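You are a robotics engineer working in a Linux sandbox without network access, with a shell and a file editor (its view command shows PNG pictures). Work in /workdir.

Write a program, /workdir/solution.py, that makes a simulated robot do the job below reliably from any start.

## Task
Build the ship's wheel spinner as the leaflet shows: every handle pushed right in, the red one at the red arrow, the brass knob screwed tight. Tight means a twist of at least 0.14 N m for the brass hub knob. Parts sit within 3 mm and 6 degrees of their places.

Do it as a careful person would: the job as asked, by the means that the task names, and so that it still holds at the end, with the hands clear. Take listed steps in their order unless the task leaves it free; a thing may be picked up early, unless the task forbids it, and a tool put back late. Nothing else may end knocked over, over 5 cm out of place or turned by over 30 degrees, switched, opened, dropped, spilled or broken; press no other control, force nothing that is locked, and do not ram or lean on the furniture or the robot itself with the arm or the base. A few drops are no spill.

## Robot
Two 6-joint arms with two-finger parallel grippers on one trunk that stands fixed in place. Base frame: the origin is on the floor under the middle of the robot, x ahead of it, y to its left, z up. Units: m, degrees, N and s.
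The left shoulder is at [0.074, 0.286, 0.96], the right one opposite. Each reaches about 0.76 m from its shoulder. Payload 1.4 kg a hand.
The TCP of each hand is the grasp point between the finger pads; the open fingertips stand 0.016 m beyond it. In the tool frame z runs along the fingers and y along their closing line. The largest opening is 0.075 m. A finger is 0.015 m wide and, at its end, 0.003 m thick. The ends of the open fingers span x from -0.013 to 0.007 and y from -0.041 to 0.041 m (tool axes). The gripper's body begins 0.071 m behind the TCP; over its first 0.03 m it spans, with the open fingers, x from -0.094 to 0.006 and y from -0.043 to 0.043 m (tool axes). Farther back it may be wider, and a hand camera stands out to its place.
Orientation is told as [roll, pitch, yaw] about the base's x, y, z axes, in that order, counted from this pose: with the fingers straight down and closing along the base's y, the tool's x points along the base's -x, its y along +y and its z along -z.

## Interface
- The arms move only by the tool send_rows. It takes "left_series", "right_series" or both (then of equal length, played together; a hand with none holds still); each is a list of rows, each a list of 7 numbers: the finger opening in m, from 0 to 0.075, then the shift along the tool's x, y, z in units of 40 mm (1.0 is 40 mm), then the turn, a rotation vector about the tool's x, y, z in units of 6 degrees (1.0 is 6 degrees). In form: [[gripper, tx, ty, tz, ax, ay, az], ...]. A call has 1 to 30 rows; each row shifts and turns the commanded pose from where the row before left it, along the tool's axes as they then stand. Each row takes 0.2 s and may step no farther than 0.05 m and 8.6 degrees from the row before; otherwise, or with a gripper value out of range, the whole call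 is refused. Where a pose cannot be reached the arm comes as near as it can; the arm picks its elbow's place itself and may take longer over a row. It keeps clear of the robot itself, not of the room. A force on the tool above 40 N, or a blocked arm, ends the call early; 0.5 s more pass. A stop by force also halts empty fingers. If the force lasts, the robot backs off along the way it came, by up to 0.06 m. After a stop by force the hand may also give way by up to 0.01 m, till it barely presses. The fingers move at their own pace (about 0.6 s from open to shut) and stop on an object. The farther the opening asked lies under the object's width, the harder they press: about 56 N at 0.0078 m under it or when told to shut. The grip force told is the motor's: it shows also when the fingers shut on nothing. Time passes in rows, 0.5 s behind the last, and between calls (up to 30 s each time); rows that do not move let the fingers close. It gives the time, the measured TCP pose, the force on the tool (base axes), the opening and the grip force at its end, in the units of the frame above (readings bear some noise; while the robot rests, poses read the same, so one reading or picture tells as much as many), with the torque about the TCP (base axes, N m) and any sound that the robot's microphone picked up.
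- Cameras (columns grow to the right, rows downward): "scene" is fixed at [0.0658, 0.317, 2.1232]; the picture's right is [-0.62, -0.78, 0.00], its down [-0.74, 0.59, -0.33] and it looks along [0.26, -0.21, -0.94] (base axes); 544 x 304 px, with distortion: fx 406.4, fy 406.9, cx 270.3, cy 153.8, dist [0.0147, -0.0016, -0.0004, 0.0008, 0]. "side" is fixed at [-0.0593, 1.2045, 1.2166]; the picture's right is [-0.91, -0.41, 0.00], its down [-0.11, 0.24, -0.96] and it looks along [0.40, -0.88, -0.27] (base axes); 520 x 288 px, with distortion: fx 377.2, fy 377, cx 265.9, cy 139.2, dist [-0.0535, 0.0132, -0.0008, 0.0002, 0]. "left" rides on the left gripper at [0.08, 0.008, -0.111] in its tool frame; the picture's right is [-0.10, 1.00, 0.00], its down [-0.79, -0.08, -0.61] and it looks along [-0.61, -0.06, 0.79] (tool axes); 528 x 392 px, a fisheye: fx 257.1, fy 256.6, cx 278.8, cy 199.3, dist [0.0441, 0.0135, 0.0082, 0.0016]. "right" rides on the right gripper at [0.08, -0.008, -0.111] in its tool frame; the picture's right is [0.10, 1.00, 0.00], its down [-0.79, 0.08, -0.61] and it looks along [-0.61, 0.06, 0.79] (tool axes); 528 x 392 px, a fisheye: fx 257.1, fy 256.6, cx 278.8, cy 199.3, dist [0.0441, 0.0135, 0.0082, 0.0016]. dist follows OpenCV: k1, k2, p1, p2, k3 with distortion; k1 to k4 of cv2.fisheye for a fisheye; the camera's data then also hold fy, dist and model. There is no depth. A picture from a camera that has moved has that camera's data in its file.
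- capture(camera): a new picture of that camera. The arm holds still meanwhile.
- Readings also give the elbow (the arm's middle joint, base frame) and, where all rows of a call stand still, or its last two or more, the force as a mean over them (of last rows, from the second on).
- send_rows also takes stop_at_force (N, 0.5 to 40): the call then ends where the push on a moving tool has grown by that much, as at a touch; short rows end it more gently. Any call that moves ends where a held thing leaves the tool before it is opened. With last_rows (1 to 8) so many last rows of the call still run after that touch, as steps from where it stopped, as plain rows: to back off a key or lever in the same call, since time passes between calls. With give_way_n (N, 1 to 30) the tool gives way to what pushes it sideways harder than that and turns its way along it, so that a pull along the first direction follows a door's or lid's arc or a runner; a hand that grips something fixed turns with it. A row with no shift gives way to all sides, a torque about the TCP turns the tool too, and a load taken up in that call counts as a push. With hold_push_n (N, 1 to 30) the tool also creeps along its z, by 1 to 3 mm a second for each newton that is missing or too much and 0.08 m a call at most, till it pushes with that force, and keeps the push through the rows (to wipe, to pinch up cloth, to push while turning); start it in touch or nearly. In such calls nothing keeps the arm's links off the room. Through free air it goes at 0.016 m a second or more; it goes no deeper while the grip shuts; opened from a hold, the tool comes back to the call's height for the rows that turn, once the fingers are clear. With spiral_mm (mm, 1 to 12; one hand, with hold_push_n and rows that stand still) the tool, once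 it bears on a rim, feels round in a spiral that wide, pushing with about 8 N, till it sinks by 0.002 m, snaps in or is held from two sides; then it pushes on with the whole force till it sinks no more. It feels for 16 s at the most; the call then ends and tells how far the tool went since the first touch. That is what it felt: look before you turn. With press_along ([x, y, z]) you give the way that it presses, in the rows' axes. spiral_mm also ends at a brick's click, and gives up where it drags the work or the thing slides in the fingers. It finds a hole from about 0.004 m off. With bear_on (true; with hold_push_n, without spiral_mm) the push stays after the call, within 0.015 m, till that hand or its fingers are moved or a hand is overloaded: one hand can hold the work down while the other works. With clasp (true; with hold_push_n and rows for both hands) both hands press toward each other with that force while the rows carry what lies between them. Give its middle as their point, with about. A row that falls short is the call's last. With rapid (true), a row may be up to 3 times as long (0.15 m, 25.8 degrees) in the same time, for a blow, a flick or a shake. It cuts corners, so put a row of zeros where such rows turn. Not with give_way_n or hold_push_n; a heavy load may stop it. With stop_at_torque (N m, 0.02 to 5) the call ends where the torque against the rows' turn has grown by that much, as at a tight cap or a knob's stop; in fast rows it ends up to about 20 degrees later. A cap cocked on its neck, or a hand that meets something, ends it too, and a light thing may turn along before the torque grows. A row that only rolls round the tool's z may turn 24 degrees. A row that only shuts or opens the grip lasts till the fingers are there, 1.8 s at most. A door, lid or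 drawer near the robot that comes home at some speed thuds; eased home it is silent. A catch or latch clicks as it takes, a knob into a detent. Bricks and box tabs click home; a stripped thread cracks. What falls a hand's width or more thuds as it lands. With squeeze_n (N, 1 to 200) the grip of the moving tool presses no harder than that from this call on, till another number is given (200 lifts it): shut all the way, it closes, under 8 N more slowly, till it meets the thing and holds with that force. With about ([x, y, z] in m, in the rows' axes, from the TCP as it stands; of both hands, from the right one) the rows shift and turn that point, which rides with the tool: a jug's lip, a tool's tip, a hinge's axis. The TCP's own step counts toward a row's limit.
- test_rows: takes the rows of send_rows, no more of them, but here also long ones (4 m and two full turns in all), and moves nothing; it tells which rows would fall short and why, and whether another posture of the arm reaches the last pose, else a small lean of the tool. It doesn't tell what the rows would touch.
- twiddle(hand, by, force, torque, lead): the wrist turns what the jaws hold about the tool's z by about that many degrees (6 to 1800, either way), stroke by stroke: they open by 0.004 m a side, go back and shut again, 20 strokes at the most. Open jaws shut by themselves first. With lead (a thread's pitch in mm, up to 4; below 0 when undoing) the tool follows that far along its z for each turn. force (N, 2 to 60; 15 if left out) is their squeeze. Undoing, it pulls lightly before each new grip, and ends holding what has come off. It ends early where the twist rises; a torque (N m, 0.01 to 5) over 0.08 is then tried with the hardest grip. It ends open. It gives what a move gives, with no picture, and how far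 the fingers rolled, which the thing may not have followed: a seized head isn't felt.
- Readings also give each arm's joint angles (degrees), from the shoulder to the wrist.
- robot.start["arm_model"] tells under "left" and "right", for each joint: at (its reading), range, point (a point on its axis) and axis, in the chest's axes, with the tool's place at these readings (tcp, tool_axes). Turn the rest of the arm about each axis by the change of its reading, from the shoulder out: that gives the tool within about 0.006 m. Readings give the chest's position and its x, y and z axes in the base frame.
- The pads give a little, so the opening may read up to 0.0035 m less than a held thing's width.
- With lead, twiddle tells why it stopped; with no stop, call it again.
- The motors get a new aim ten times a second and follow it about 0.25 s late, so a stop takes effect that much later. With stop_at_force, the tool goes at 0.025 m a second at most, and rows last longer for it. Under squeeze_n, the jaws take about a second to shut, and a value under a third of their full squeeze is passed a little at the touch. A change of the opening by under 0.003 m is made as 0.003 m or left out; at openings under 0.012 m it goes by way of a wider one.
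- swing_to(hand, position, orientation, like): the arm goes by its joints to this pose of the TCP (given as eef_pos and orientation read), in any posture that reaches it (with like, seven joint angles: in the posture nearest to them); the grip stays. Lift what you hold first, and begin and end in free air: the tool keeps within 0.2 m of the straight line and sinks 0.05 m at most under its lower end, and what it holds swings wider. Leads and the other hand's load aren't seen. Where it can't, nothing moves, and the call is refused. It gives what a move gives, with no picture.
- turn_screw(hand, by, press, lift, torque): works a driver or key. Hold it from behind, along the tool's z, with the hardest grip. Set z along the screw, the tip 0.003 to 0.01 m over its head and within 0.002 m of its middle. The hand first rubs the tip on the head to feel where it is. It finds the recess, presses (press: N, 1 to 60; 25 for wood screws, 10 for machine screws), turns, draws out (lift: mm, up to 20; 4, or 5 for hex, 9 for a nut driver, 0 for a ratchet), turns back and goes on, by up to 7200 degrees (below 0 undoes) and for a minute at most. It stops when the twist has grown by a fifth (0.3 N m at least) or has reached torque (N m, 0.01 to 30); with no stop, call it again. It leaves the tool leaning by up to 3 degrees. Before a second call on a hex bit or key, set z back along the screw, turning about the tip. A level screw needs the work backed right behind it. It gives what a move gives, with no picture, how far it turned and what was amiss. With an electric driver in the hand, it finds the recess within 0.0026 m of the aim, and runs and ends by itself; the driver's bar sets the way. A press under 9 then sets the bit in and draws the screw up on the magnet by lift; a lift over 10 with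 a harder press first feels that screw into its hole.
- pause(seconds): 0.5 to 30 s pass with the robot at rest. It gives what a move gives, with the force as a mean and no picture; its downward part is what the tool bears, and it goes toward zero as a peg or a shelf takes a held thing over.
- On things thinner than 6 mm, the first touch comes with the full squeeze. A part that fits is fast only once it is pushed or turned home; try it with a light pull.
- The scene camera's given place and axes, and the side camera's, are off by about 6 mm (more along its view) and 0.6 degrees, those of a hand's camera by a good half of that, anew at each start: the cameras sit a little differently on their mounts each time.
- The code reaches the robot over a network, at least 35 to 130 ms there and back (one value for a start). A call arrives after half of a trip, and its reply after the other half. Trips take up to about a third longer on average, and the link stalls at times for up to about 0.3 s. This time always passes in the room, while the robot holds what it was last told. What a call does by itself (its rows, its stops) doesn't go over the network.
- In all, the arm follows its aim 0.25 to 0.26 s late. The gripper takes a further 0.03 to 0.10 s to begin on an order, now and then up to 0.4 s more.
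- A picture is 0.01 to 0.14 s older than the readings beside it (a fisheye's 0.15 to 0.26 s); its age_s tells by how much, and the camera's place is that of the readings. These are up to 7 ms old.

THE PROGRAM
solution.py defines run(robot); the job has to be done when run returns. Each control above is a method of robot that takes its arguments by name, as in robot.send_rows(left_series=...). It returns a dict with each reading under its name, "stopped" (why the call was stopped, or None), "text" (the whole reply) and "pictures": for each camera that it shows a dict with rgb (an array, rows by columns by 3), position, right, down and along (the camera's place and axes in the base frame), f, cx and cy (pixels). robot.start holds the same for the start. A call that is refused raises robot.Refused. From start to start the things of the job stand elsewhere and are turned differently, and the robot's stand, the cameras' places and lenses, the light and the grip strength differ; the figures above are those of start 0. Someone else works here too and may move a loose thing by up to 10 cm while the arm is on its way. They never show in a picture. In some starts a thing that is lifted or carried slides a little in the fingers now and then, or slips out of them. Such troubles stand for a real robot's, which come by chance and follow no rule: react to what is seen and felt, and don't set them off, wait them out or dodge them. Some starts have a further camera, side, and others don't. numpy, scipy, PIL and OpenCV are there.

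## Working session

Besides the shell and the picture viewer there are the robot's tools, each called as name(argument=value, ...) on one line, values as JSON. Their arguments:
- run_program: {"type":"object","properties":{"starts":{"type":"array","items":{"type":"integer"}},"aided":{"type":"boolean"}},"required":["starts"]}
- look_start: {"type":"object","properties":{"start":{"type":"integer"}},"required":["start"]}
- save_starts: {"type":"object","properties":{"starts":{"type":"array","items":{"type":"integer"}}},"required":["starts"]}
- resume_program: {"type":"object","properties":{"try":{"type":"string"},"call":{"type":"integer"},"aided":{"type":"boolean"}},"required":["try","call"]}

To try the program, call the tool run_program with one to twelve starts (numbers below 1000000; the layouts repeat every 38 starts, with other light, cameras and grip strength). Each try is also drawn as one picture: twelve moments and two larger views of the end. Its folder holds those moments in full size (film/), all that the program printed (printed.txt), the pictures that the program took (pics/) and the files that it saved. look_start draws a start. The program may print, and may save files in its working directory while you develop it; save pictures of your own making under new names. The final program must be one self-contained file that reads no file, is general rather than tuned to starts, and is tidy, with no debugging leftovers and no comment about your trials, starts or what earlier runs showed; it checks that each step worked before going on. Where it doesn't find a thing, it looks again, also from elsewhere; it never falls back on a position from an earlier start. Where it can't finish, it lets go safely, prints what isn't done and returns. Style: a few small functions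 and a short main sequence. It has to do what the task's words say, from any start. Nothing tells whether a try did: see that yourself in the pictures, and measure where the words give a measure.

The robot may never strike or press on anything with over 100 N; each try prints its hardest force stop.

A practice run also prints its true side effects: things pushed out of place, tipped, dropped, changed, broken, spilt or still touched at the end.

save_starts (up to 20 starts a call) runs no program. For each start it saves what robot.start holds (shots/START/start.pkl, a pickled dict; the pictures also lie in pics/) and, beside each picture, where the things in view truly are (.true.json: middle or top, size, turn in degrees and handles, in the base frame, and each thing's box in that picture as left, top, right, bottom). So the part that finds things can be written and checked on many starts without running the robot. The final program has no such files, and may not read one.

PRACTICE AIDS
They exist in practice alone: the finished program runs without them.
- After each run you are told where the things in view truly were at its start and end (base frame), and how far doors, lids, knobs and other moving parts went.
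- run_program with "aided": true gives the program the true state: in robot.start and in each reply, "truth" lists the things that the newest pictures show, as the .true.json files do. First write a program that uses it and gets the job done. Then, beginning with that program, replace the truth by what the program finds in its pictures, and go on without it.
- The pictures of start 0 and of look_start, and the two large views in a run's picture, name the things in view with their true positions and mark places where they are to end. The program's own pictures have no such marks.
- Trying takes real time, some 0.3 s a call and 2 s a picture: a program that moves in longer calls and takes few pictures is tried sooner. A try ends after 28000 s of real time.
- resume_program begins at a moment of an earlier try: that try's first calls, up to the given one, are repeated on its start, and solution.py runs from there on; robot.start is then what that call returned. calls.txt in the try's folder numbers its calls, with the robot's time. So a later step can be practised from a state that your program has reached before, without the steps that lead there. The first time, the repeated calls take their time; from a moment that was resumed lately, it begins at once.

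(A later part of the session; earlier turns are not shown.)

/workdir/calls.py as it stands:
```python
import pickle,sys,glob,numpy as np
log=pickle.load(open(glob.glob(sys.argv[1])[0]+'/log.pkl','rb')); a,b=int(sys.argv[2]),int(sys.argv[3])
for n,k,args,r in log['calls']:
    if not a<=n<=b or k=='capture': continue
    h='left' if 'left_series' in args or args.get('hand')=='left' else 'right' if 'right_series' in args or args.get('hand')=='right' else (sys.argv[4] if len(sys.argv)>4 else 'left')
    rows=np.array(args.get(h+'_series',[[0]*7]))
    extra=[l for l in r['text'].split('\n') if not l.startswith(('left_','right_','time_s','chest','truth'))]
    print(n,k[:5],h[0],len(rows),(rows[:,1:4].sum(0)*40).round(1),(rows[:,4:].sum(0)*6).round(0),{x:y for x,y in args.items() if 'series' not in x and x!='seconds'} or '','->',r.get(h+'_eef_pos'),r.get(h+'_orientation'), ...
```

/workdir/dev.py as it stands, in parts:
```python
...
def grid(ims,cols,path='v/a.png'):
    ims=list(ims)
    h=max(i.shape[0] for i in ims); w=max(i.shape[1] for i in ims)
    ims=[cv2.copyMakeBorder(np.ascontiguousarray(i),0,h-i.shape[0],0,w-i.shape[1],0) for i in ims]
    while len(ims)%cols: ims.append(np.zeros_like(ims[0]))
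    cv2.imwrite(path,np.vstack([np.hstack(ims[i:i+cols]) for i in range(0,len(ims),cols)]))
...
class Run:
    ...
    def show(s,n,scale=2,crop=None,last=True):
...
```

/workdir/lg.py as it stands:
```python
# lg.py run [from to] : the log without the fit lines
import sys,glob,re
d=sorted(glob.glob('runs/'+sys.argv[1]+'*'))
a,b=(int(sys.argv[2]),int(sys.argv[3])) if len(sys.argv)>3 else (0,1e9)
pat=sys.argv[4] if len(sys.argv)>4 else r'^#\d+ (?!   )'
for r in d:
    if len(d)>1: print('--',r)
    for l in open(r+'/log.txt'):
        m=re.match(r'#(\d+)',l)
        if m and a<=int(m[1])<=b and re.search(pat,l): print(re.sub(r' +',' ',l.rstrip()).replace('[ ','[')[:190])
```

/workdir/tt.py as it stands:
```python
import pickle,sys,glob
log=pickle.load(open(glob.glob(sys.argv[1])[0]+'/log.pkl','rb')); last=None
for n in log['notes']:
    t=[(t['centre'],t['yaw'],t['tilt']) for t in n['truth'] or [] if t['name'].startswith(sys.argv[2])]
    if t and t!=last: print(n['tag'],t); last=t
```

View /workdir/v/a.png

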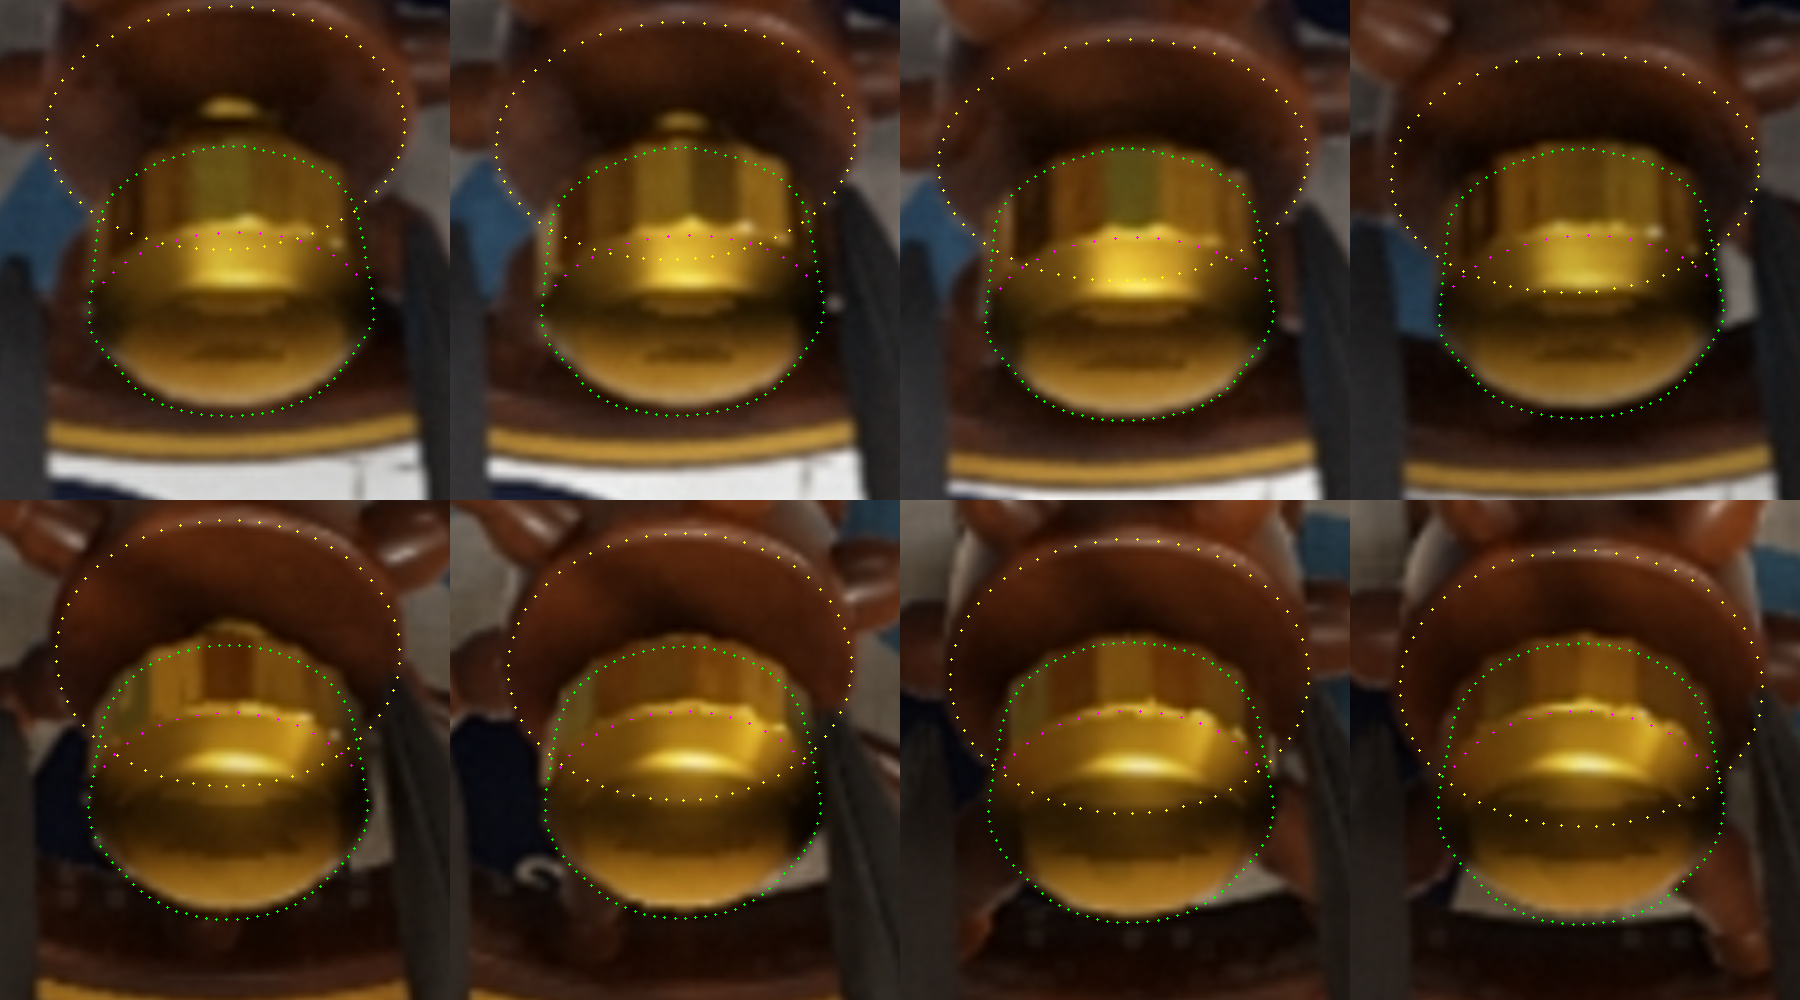

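```bash
cd /workdir; python3 lg.py 023_start1 41 136 . | cut -c1-130 | tail -32; echo; python3 lg.py 023_start2 54 116 . | cut -c1-130; python3 calls.py runs/023_start2 85 100 left 250;  echo; python3 lg.py 023_start4 41 80 . | cut -c1-150;python3 calls.py runs/023_start4 60 70 right 250
```

```text
#113 base 0.77 [432.4 205.7 776.8] tilt [-0.2 0.1] yaw 158.8
#113 wheel 0.88 [432. 206.1 822.4] tilt [-0. -0.2] yaw -95.4
#113 spinner [0.5 0. 46.4] tilt [-0. 0.2] yaw 105.8 <numb 430 209 797 y-91 t0> <ship 429 209 811 y83 t0>
#113 over stud 0.52 [-3.5 0.1 62.6] tilt [-0.3 -0.2] yaw 70.8 <bras 431 211 849 y38 t0>
#119 base 0.61 [432.4 206.5 775.5] tilt [0.1 0.1] yaw 158.9
#119 wheel 0.85 [432. 206.6 822. ] tilt [0.1 -0.1] yaw -95.3
#119 base 0.73 [432.4 206.5 775.6] tilt [0.2 0. ] yaw 158.9
#119 wheel 0.85 [432. 206.5 822.4] tilt [-0.1 -0.2] yaw -95.3
#119 spinner [0.5 -0.1 46.4] tilt [0.1 0.2] yaw 105.8 <numb 430 209 797 y-91 t0> <ship 429 209 811 y83 t0>
#119 over stud 0.48 [-1.1 0. 62.1] tilt [-0. 0.2] yaw 70.6 <bras 433 211 848 y37 t0>
#122 base 0.64 [432.2 205.7 776. ] tilt [-0.1 0.1] yaw 158.9
#122 wheel 0.84 [431.7 205.9 822.6] tilt [-0.1 -0.1] yaw -95.4
#122 base 0.75 [432.2 205.7 776.1] tilt [-0.2 0. ] yaw 158.9
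#122 wheel 0.84 [431.8 206. 822.5] tilt [0. -0.2] yaw -95.4
#122 spinner [0.4 0.1 46.5] tilt [-0.1 0.2] yaw 105.7 <numb 430 209 797 y-91 t0> <ship 429 209 811 y83 t0>
#122 over stud 0.46 [-0.1 -0.2 63.1] tilt [0.1 -0. ] yaw 70.6 <bras 434 211 849 y37 t0>
#125 base 0.6 [432. 206.1 774.9] tilt [0.2 0. ] yaw 158.9
#125 wheel 0.85 [431.5 206.3 821.3] tilt [0. -0.1] yaw -95.3
#125 base 0.72 [432. 206.2 774.9] tilt [0.1 0. ] yaw 158.9
#125 wheel 0.85 [431.5 206.2 822.4] tilt [-0.1 -0.2] yaw -95.3
#125 spinner [0.5 0.1 46.4] tilt [-0. 0.2] yaw 105.8 <numb 430 209 797 y-91 t0> <ship 429 209 811 y83 t0>
#125 over stud 0.52 [4. -0.5 61.4] tilt [0. -0.2] yaw 70.6 <bras 435 210 848 y37 t0>
#131 base 0.66 [432.8 206.5 776.9] tilt [0.1 -0.1] yaw 159.0
#131 wheel 0.87 [432.2 206.7 823.3] tilt [0.1 -0.5] yaw -95.3
#131 base 0.77 [432.8 206.6 776.9] tilt [0.1 -0.2] yaw 159.0
#131 wheel 0.87 [432.1 206.6 822.3] tilt [0. -0.3] yaw -95.3
#131 spinner [0.4 -0. 46.3] tilt [-0.1 0.3] yaw 105.7 <numb 430 209 797 y-91 t0> <ship 429 209 811 y83 t0>
#131 over stud 0.52 [-4.7 1.2 61.7] tilt [-0. 0.5] yaw 70.9 <bras 430 212 848 y38 t0>
#135 base 0.61 [432.1 206.5 776. ] tilt [0. 0.] yaw 158.9
#135 wheel 0.86 [431.8 206.7 822.3] tilt [-0.1 -0.1] yaw -95.4
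#135 base 0.7 [432.1 206.5 776. ] tilt [-0.1 0.1] yaw 159.0
#135 FAILED fit_knob the base is not to be seen under the knob

#54 base 0.96 [478.9 78.5 776.4] tilt [0.3 0.4] yaw 140.5
#54 wheel 0.73 [479.1 77.9 822.2] tilt [-0.3 -0.3] yaw -88.1
#54 spinner [0.1 0.3 46.2] tilt [0.1 0.4] yaw 131.4 <numb 474 85 797 y-113 t0> <ship 474 86 811 y-94 t0>
#54 == fit_knob
#54 lean, swing 10 50
#59 handle board 1.0 [513.9 -250. 769.4] tilt [0.2 -0.6] yaw -2.0
#59 knob 0.78 [600.3 -224.6 769. ] tilt [-0. -0.] yaw 3.3
#59 knob [600.3 -224.5 769. ] tilt [-0. -0.] yaw -1.8 <bras 600 -222 781 y-91 t0>
#59 pass 25 [403.2 -58.2 760. ] tilt [0. 0.] yaw -2.5
#65 handle board 0.98 [512.2 -250. 768.9] tilt [0.1 0.2] yaw -1.5
#65 knob 0.71 [600.6 -223.2 769. ] tilt [-0. -0.] yaw 2.6
#65 knob [600.5 -223.2 769. ] tilt [-0. -0.] yaw -0.8 <bras 600 -222 781 y-91 t0>
#68 handle board 0.93 [512. -250.3 768.8] tilt [0. 0.] yaw -1.6
#68 knob 0.7 [599.8 -223.7 769. ] tilt [-0. -0.] yaw 3.3
#68 knob [599.8 -223.6 769. ] tilt [-0. -0.] yaw -0.3 <bras 600 -222 781 y-91 t0>
#71 take 0.0306 0.0022
#73 held [5.2 0.5 19.4] tilt [-0. -24.5] yaw -170.7
#78 handle board 0.76 [510.3 -253.9 767.8] tilt [-1. 0.1] yaw -1.8
#89 handle board 0.82 [525.1 -249.3 770. ] tilt [-1.1 0.8] yaw 4.5
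#89 knob 0.67 [402.8 -62.4 760. ] tilt [-0. -0.] yaw 0.5
#89 knob [402.8 -62.5 760. ] tilt [-0. -0.] yaw -1.6 <bras 407 -56 772 y-64 t0>
#93 handle board 0.45 [526.1 -247.3 768.6] tilt [-0.1 0. ] yaw 4.6
#93 base 0.37 [456.5 86.9 773.4] tilt [-1. -1.] yaw 162.5
#93 wheel 0.79 [453.9 88. 825.5] tilt [-0. -0.1] yaw -88.0
#93 base 0.57 [454.8 87.6 778.4] tilt [0.4 -0.4] yaw 140.4
#96 handle board 0.99 [525.5 -244.6 771.6] tilt [0.1 -0.3] yaw 4.8
#96 knob 0.74 [400.7 -60. 760. ] tilt [-0. -0.] yaw -1.2
#96 knob [400.7 -60. 760. ] tilt [-0. -0.] yaw -1.3 <bras 407 -56 772 y-64 t0>
#100 handle board 0.43 [524.7 -244.8 769. ] tilt [0. 0.] yaw 4.8
#100 base 0.36 [455.8 86.7 773.5] tilt [-0.2 -0.6] yaw 165.0
#100 wheel 0.75 [454.3 87.7 823. ] tilt [0.1 0. ] yaw -88.0
#100 base 0.58 [454.7 87.3 776. ] tilt [0.3 -0. ] yaw 140.4
#103 handle board 0.96 [524.9 -246.5 767.8] tilt [-0. -0.4] yaw 4.6
#103 knob 0.71 [400.3 -61.1 760. ] tilt [-0. -0.] yaw -1.6
#103 knob [400.3 -61.1 760. ] tilt [-0. -0.] yaw -1.8 <bras 407 -56 772 y-64 t0>
#106 handle board 0.43 [523.9 -246.3 768.9] tilt [-0. 0.1] yaw 5.0
#106 base 0.34 [450.2 88. 800.7] tilt [8.7 -0.6] yaw 165.0
#106 wheel 0.74 [454.1 87.9 825.1] tilt [0.2 0.4] yaw -88.2
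#106 base 0.59 [454. 87.5 778.1] tilt [0.4 0.3] yaw 140.4
#109 handle board 0.99 [525.9 -243.8 769.8] tilt [-0. 0.2] yaw 4.8
#109 knob 0.72 [402. -59. 760.] tilt [-0. -0.] yaw -1.8
#109 knob [402.1 -59. 760. ] tilt [-0. -0.] yaw -1.9 <bras 407 -56 772 y-64 t0>
#113 handle board 0.45 [526.4 -244.2 769.5] tilt [0.1 0.1] yaw 5.1
#113 base 0.36 [450.6 88.8 797.5] tilt [7.5 1.1] yaw 164.3
#113 wheel 0.75 [454.5 88.2 824. ] tilt [-0. 0.2] yaw -88.0
#113 base 0.57 [454.9 87.7 777.1] tilt [0.3 0.1] yaw 140.4
#116 handle board 0.97 [526.3 -244.2 768.4] tilt [-0. -0.] yaw 4.9
#116 knob 0.68 [402. -59.5 760. ] tilt [-0. -0.] yaw -1.9
#116 knob [402. -59.5 760. ] tilt [-0. -0.] yaw -1.9 <bras 407 -56 772 y-64 t0>
#116 FAILED fit_knob the hand does not get over the thing
85 send_ l 19 [-184.9 -292.1  110.9] [ 8.  0. 46.]  -> [0.403, -0.0579, 0.8855] [-0.8, -11.5, -45.8] [-7.0, 7.6, -1.7] [0.01, 0.0, 0.04] 0.0479 left joints allow a turn about the tool's z of: [120.0, -120.0]
86 send_ l 2 [ 7.7  0.4 30.8] [-0.  0.  0.]  -> [0.3987, -0.0561, 0.8516] [-0.7, -10.5, -46.2] [-0.5, 0.8, -1.5] [-0.03, 0.03, 0.02] 0.0479 left joints allow a turn about the tool's z of: [120.0, -120.0]
87 send_ l 1 [-3.2  1.8 -1.6] [-0. -1. -0.]  -> [0.4011, -0.0576, 0.853] [-0.8, -11.3, -46.3] [0.7, -1.0, -1.0] [0.03, -0.01, 0.02] 0.0479 left joints allow a turn about the tool's z of: [120.0, -120.0]
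88 pause l 1 [0 0 0] [0 0 0]  -> [0.4011, -0.0576, 0.8532] [-0.8, -11.3, -46.3] [1.6, -1.6, -0.8] [0.03, 0.01, 0.01] 0.0479 
90 send_ l 3 [ 5.1 -1.3 40.2] [ 1. -0. -0.]  -> [0.4026, -0.0597, 0.8153] [-1.7, -11.9, -46.2] [-4.9, 4.5, 1.5] [0.07, -0.02, 0.01] 0.0479 left joints allow a turn about the tool's z of: [120.0, -120.0]
91 send_ l 1 [ 0.2 -1.7  2.6] [0. 0. 0.]  -> [0.4022, -0.0621, 0.8124] [-2.2, -11.9, -46.4] [-5.7, 5.8, 0.7] [0.05, -0.02, 0.05] 0.0479 left joints allow a turn about the tool's z of: [120.0, -120.0]
92 pause l 1 [0 0 0] [0 0 0]  -> [0.4022, -0.0621, 0.8124] [-2.2, -11.9, -46.4] [-5.5, 6.0, 0.5] [0.04, -0.06, -0.01] 0.0479 
94 send_ l 6 [-11.1  -3.5 -99.8] [-0. -5. -0.]  -> [0.3939, -0.0536, 0.9098] [-2.1, -16.1, -46.4] [-0.6, 0.1, -4.2] [-0.07, -0.05, -0.04] 0.0479 left joints allow a turn about the tool's z of: [120.0, -120.0]
95 pause l 1 [0 0 0] [0 0 0]  -> [0.394, -0.0536, 0.9099] [-2.1, -16.1, -46.4] [0.0, 0.3, -2.1] [-0.02, -0.06, -0.01] 0.0479 
97 send_ l 5 [16.2  3.6 93.9] [-0.  4. -0.]  -> [0.3977, -0.0568, 0.8172] [-1.7, -11.6, -46.1] [-7.4, 7.5, 1.0] [0.03, 0.04, 0.02] 0.0479 left joints allow a turn about the tool's z of: [120.0, -120.0]
98 send_ l 1 [-2.1  0.   2.8] [ 0. -0.  0.]  -> [0.4014, -0.0598, 0.8165] [-1.7, -12.1, -46.0] [-6.2, 6.2, 0.0] [-0.04, -0.02, 0.0] 0.0479 left joints allow a turn about the tool's z of: [120.0, -120.0]
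99 pause l 1 [0 0 0] [0 0 0]  -> [0.4015, -0.0599, 0.8165] [-1.7, -12.1, -46.0] [-6.1, 5.3, 0.1] [-0.01, -0.05, 0.01] 0.0479 

#41 base 1.0 [443.2 158.6 775.9] tilt [-0.1 0.3] yaw 84.0
#41 wheel 0.79 [443.8 158.5 822.3] tilt [0.1 -0.1] yaw -39.8
#41 spinner [-0.2 -0.2 46.3] tilt [-0.1 -0.1] yaw -123.8 <numb 440 158 797 y17 t0> <ship 440 157 811 y81 t0>
#41 == fit_knob
#41 lean, swing 10 50
#46 handle board 0.94 [462.6 -157.7 771.1] tilt [0.2 0. ] yaw -1.1
#46 knob 0.73 [576. -116.4 769. ] tilt [0. -0.] yaw 3.1
#46 knob [576. -116.4 769. ] tilt [0. -0.] yaw 0.1 <bras 575 -120 781 y-45 t0>
#46 pass 25 [353.1 31. 760. ] tilt [0. 0.] yaw -1.4
#50 handle board 0.93 [462. -156.4 772.4] tilt [0.6 0.3] yaw -0.9
#50 knob 0.71 [575.9 -114. 769. ] tilt [0. -0.] yaw -1.9
#50 knob [575.9 -114.1 769. ] tilt [0. -0.] yaw -3.4 <bras 575 -120 781 y-45 t0>
#54 handle board 0.92 [462.1 -158. 768.6] tilt [0.2 0.1] yaw -0.7
#54 knob 0.75 [575.6 -114.3 769. ] tilt [0. -0.] yaw -4.1
#54 knob [575.6 -114.3 769. ] tilt [0. -0.] yaw -5.0 <bras 575 -120 781 y-45 t0>
#57 take 0.0309 0.0014
#59 held [6.5 0.1 20.5] tilt [-0.3 -24.1] yaw -153.1
#64 handle board 0.93 [459.2 -149.6 764. ] tilt [-1.6 -1.1] yaw -2.7
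#67 send_rows stopped: stopped in row 1 (right hand): the force on the tool passed its limit at 42 N (the readings are from after the stop); the comma
#67 FAILED fit_knob the right hand was stopped on its way
#78 == fit_knob
#78 lean, swing 10 50
60 send_ r 3 [-20.9   1.6 -39.5] [-0.  0.  0.]  -> [0.571, -0.1163, 0.8372] [2.3, -27.2, 18.8] [-1.9, -0.1, -3.9] [0.01, -0.09, 0.03] 0.0309 right joints allow a turn about the tool's z of: [120.0, -120.0]
61 send_ r 14 [ 91.6 239.1 -48. ] [-12.  -1. -26.]  -> [0.3501, 0.0307, 0.8423] [0.3, -28.4, 48.4] [1.8, 1.4, -2.5] [0.05, 0.02, 0.05] 0.0309 right joints allow a turn about the tool's z of: [120.0, -120.0]
62 send_ r 2 [19.1 -2.4 34.1] [ 0. -0. -0.]  -> [0.3517, 0.0291, 0.8056] [0.2, -28.7, 48.2] [-0.1, 0.9, 1.8] [-0.03, 0.09, 0.0] 0.0309 right joints allow a turn about the tool's z of: [120.0, -120.0]
63 pause r 1 [0 0 0] [0 0 0]  -> [0.3517, 0.0284, 0.8051] [0.2, -28.6, 48.2] [-1.0, 0.3, 1.5] [0.03, 0.05, -0.03] 0.0309 
65 send_ r 5 [11.7  0.7 21.9] [ 2.  1. -1.]  -> [0.3508, 0.0272, 0.7876] [-1.8, -27.7, 49.2] [-8.5, -9.0, 27.0] [-0.05, 0.39, 0.07] 0.0306 right joints allow a turn about the tool's z of: [120.0, -120.0]
66 send_ r 2 [2.  0.8 7.2] [ 0. -0. -0.]  -> [0.3499, 0.0261, 0.7821] [-2.0, -27.1, 49.4] [-8.4, -8.5, 37.6] [-0.16, 0.53, 0.1] 0.0309 right joints allow a turn about the tool's z of: [120.0, -120.0]
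67 send_ r 1 [-1.9  0.7  2.9] [ 0. -1.  0.]  -> [0.3512, 0.0283, 0.7886] [-2.0, -27.6, 49.4] [-5.0, -5.9, 14.5] [-0.01, 0.17, 0.05] 0.0309 right joints allow a turn about the tool's z of: [120.0, -120.0] stops so far: 1, the hardest at 42 N stopped in row 1 (right hand): the force on the tool passed its limit at 42 N (the readings are from after the stop); the commanded pose is now the 
68 send_ r 5 [-42.4  -2.8 -81. ] [-0.  0.  0.]  -> [0.3493, 0.0256, 0.8712] [-2.0, -26.7, 49.5] [-0.1, 0.3, -3.4] [0.07, -0.04, 0.03] 0.0309 right joints allow a turn about the tool's z of: [120.0, -120.0] stops so far: 1, the hardest at 42 N
69 send_ r 14 [ -93.  -241.4   39.2] [10. -1. 27.]  -> [0.573, -0.1135, 0.8827] [2.2, -28.4, 18.8] [-9.7, -3.1, -1.8] [-0.01, -0.11, 0.04] 0.0309 right joints allow a turn about the tool's z of: [120.0, -120.0] stops so far: 1, the hardest at 42 N
70 send_ r 5 [45.4 -4.7 83.9] [-0.  0.  0.]  -> [0.5722, -0.1153, 0.7951] [2.3, -27.7, 18.6] [2.1, 1.3, 12.3] [-0.19, 0.16, -0.05] 0.0309 right joints allow a turn about the tool's z of: [120.0, -120.0] stops so far: 1, the hardest at 42 N
```

```bash
cd /workdir; cat > mm.py <<'E'
exec(open('dev.py').read())
# mm.py cols scale crop run:n ...
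cols,sc=int(sys.argv[1]),float(sys.argv[2]); crop=None if sys.argv[3]=='-' else list(map(int,sys.argv[3].split(',')))
R={}; ims=[]
for a in sys.argv[4:]:
    d,ns=a.split(':'); r=R.setdefault(d,Run(glob.glob('runs/'+d)[0]))
    for n in ns.split(','):
        i=r.show(int(n),2 if sc<=2 else int(sc),crop)
        ims.append(cv2.resize(i,None,fx=sc/2,fy=sc/2,interpolation=cv2.INTER_AREA) if sc<2 else i)
grid(ims,cols)
E
python3 mm.py 2 1.6 - 023_start1:135 023_start2:93 023_start4:64 023_start0:396
```

```text
(no output)
```

View /workdir/v/a.png

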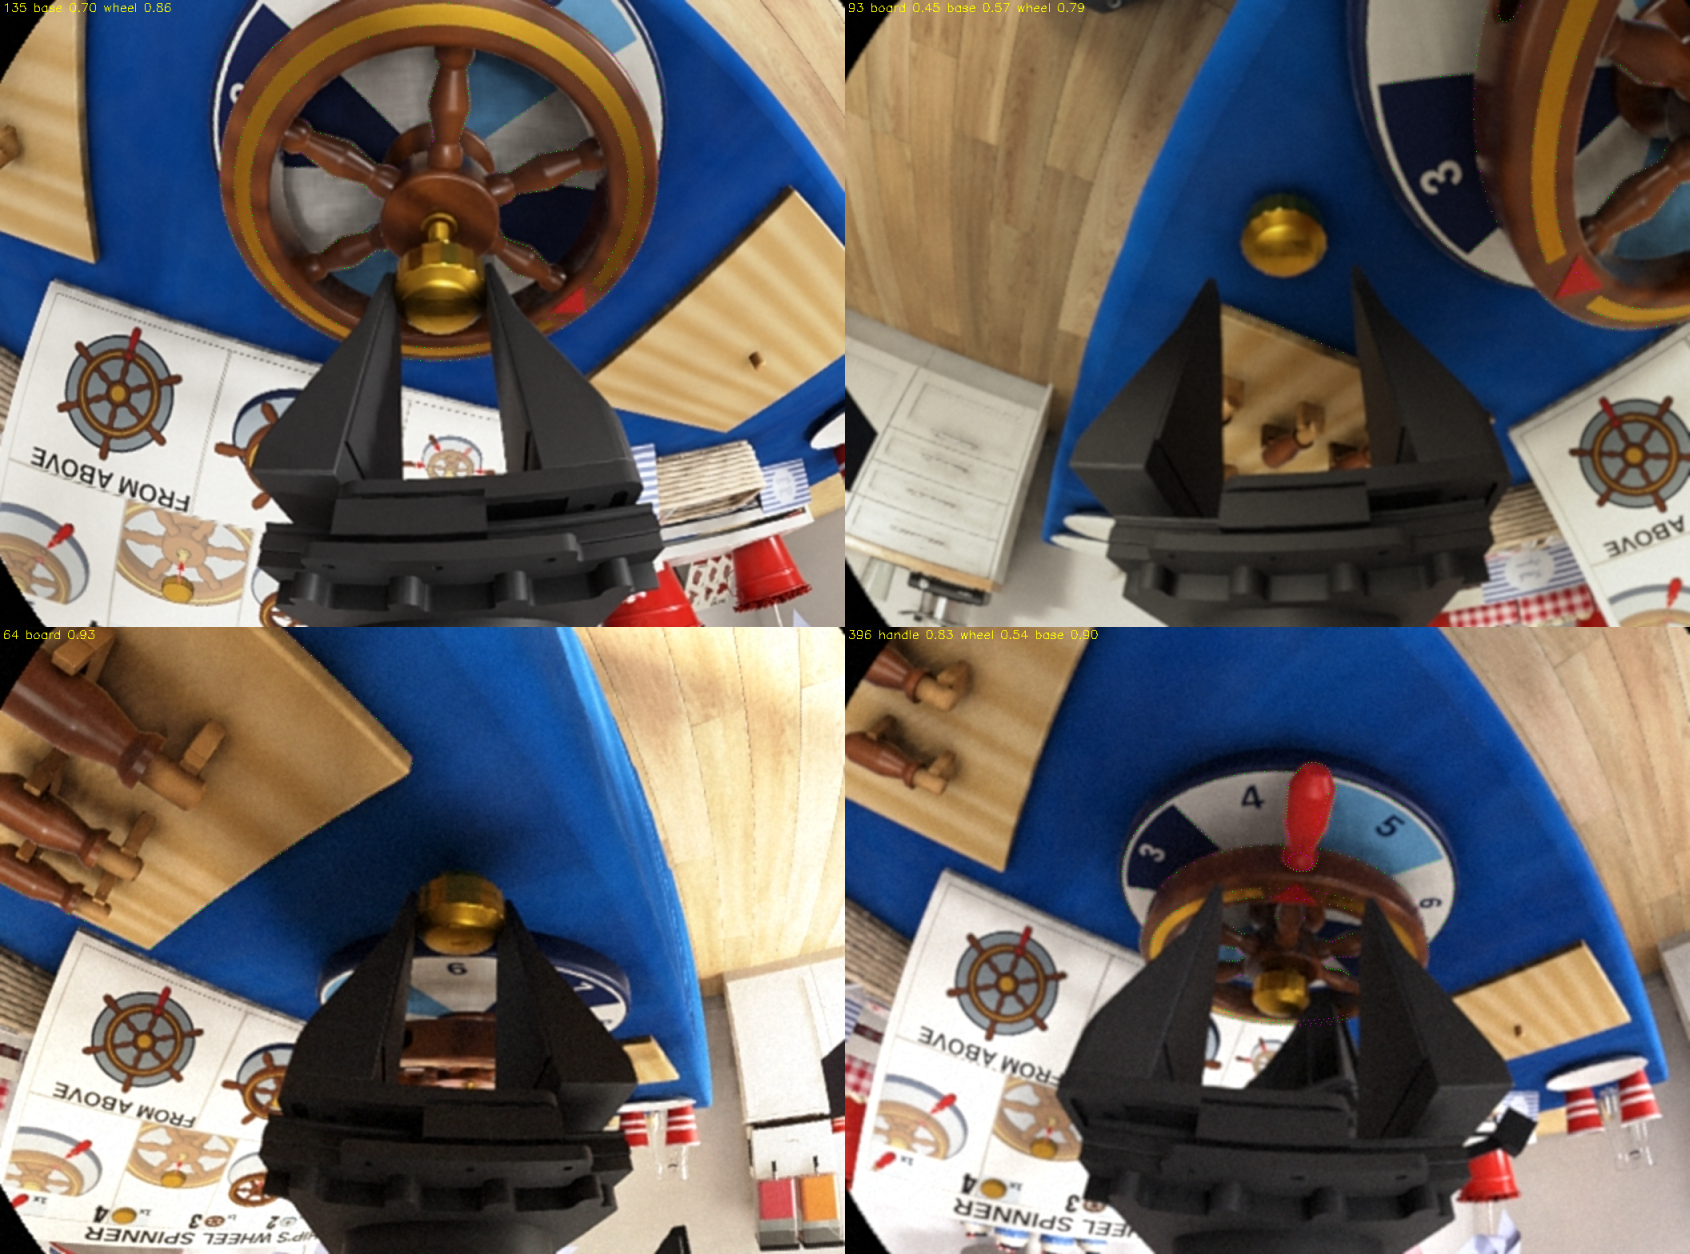

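```bash
cd /workdir; python3 lg.py 023_start4 412 526 | cut -c1-150 | grep -v spinner; python3 lg.py 023_start0 417 427 .; python3 mm.py 3 5 230,60,350,200 023_start0:388,396,426 023_start4:$(python3 lg.py 023_start4 412 526 'depth \d' | cut -d' ' -f1 | tr -d '#' | head -3 | paste -sd,)
```

```text
#412 == find_arrow
#415 marks [0.4862 0.5063 1.3779 0.4675 0.3508 0.4212]
#415 == fit_handle
#415 present 174 54 10
#424 take 0.0218 0.0005
#429 present 120 60 10
#438 take 0.0218 0.0005
#443 present 60 60 10
#450 take 0.0218 0.0012
#456 handle lean 20
#466 take 0.0163 0.0013
#468 held [-6.1 0.3 10.1] tilt [-0.2 -19.5] yaw 179.6
#473 tip [-48.6 -11. 8.2] <depths -49.7/10>
#476 tip [-35.6 -2. -1.2] <depths -35.9/1>
#479 tip [-12.6 1.5 -0.8] <depths -12.4/1>
#483 tip [-2.9 -1.5 -0.1] <depths -2.9/2>
#489 tip [-2.3 -0.7 0.1] <depths -2.6/2>
#492 tip [15.6 -0.3 -1.1] <depths 16.0/3>
#497 depth 0.93 13.3 <depths 15.4/0>
#500 take 0.0167 0.0019
#506 depth 0.52 12.9 <depths 15.4/0>
#509 take 0.0163 0.0017
#515 depth 0.58 12.5 <depths 15.7/-1>
#518 take 0.0163 0.0006
#524 depth 0.11 12.6 <depths 16.3/-2>
#524 FAILED fit_handle a handle is not in its hole
#417 base 0.93 [527.4 105.4 775.1] tilt [-0. 0.1] yaw 161.2
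#417 wheel 0.53
#417 spinner [0.5 -0.4 46.6] tilt [-0.5 0.6] yaw 52.3 <numb 527 100 797 y-84 t0> <ship 527 100 811 y-143 t1>
#417 depth 0.47 12.4 <depths 15.6/-2>
#420 take 0.0164 0.001
#426 base 0.96 [532.8 108.8 776.4] tilt [0.2 -0.1] yaw 161.7
#426 wheel 0.51
#426 spinner [0.5 -0.4 46.6] tilt [-0.8 1.2] yaw 52.4 <numb 534 101 797 y-83 t0> <ship 534 101 812 y-142 t2>
#426 depth 0.17 8.3 <depths 15.8/-5>
#426 FAILED fit_handle a handle is not in its hole
```

View /workdir/v/a.png

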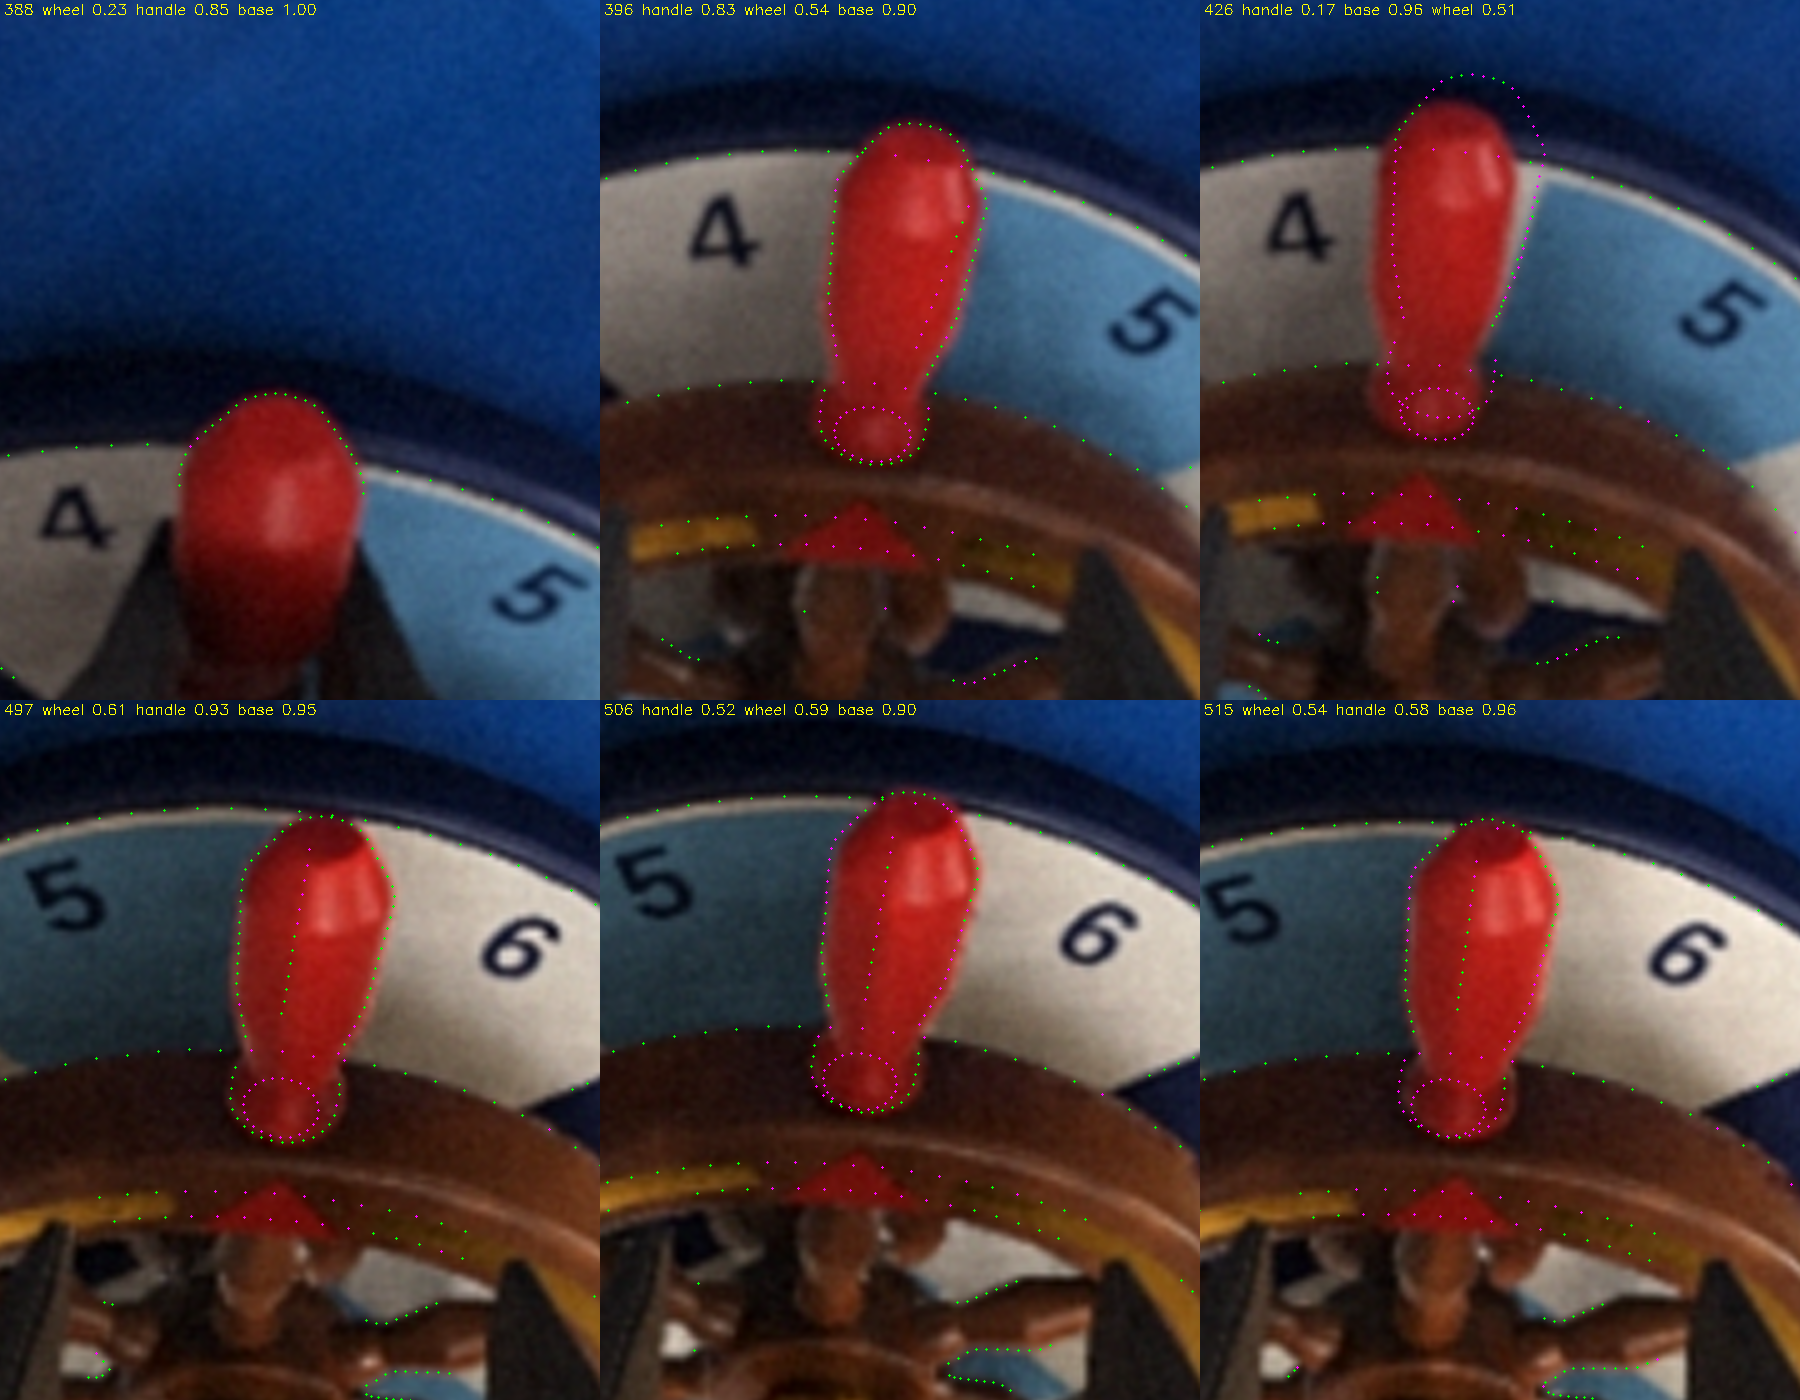

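```bash
cd /workdir; python3 tt.py runs/023_start4 numb | awk 'NR%2==1' | head -40; python3 calls.py runs/023_start4 486 492 right 300;  python3 calls.py runs/023_start4 488 492 left 10 | grep pause; python3 mm.py 2 1.6 - 023_start0:323,327,436,440
```

```text
(3, 'right') [([0.44, 0.158, 0.797], 17.0, 0)]
(271, 'left') [([0.44, 0.165, 0.797], 12.0, 0)]
(291, 'left') [([0.441, 0.171, 0.797], 10.0, 0)]
(310, 'left') [([0.441, 0.18, 0.797], 5.0, 0)]
(324, 'left') [([0.44, 0.188, 0.797], 0.0, 0)]
(338, 'left') [([0.44, 0.194, 0.797], -4.0, 0)]
(351, 'left') [([0.44, 0.198, 0.797], -7.0, 0)]
(364, 'left') [([0.438, 0.205, 0.797], -11.0, 0)]
(378, 'left') [([0.437, 0.207, 0.797], -13.0, 0)]
(403, 'left') [([0.435, 0.207, 0.797], -14.0, 0)]
(506, 'right') [([0.436, 0.208, 0.797], -14.0, 0)]
(524, 'right') [([0.445, 0.21, 0.797], -11.0, 0)]
(603, 'right') [([0.444, 0.209, 0.797], -11.0, 0)]
486 send_ r 1 [-0.8  0.7 -0.6] [ 0. -0.  0.]  -> [0.3541, 0.1195, 0.8279] [1.8, -22.8, 52.4] [4.2, 5.9, -0.4] [-0.04, 0.04, 0.03] 0.0163 right joints allow a turn about the tool's z of: [120.0, -120.0] stops so far: 5, the hardest at 46 N
487 send_ r 1 [-1.3 -0.8 -1.7] [0. 0. 0.]  -> [0.3554, 0.1201, 0.831] [1.4, -23.0, 52.3] [1.4, 1.5, -3.2] [0.07, 0.01, 0.04] 0.0163 right joints allow a turn about the tool's z of: [120.0, -120.0] stops so far: 5, the hardest at 46 N
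488 pause r 1 [0 0 0] [0 0 0]  -> [0.3554, 0.1201, 0.8309] [1.5, -23.0, 52.3] [-0.4, -0.8, -1.7] [0.02, 0.0, 0.03] 0.0163 stops so far: 5, the hardest at 46 N
490 send_ r 12 [0. 0. 0.] [-0. -0.  0.] {'hold_push_n': 8, 'press_along': [-0.9431112285015328, 0.0003378198734954662, 0.3324772120793598]} -> [0.3675, 0.1354, 0.8322] [1.3, -18.7, 52.3] [-10.0, -14.5, -0.4] [0.14, -0.15, 0.01] 0.0163 right joints allow a turn about the tool's z of: [120.0, -120.0] stops so far: 5, the hardest at 46 N
491 pause r 1 [0 0 0] [0 0 0]  -> [0.3676, 0.1354, 0.8323] [1.2, -18.8, 52.3] [-8.0, -12.0, -0.1] [0.14, -0.09, 0.03] 0.0163 stops so far: 5, the hardest at 46 N
488 pause l 1 [0 0 0] [0 0 0]  -> [0.438, 0.2836, 0.8189] [-0.4, -8.7, -5.7] [-0.5, 0.3, -0.4] [0.02, 0.0, 0.02] 0.0218 stops so f
491 pause l 1 [0 0 0] [0 0 0]  -> [0.4382, 0.2836, 0.8188] [-0.4, -8.8, -5.6] [-0.8, -0.8, -0.4] [-0.06, 0.07, 0.02] 0.0218 stops so fTraceback (most recent call last):
  File "/workdir/mm.py", line 8, in <module>
    i=r.show(int(n),2 if sc<=2 else int(sc),crop)
  File "<string>", line 80, in show
  File "<string>", line 68, in view
KeyError: 440
```

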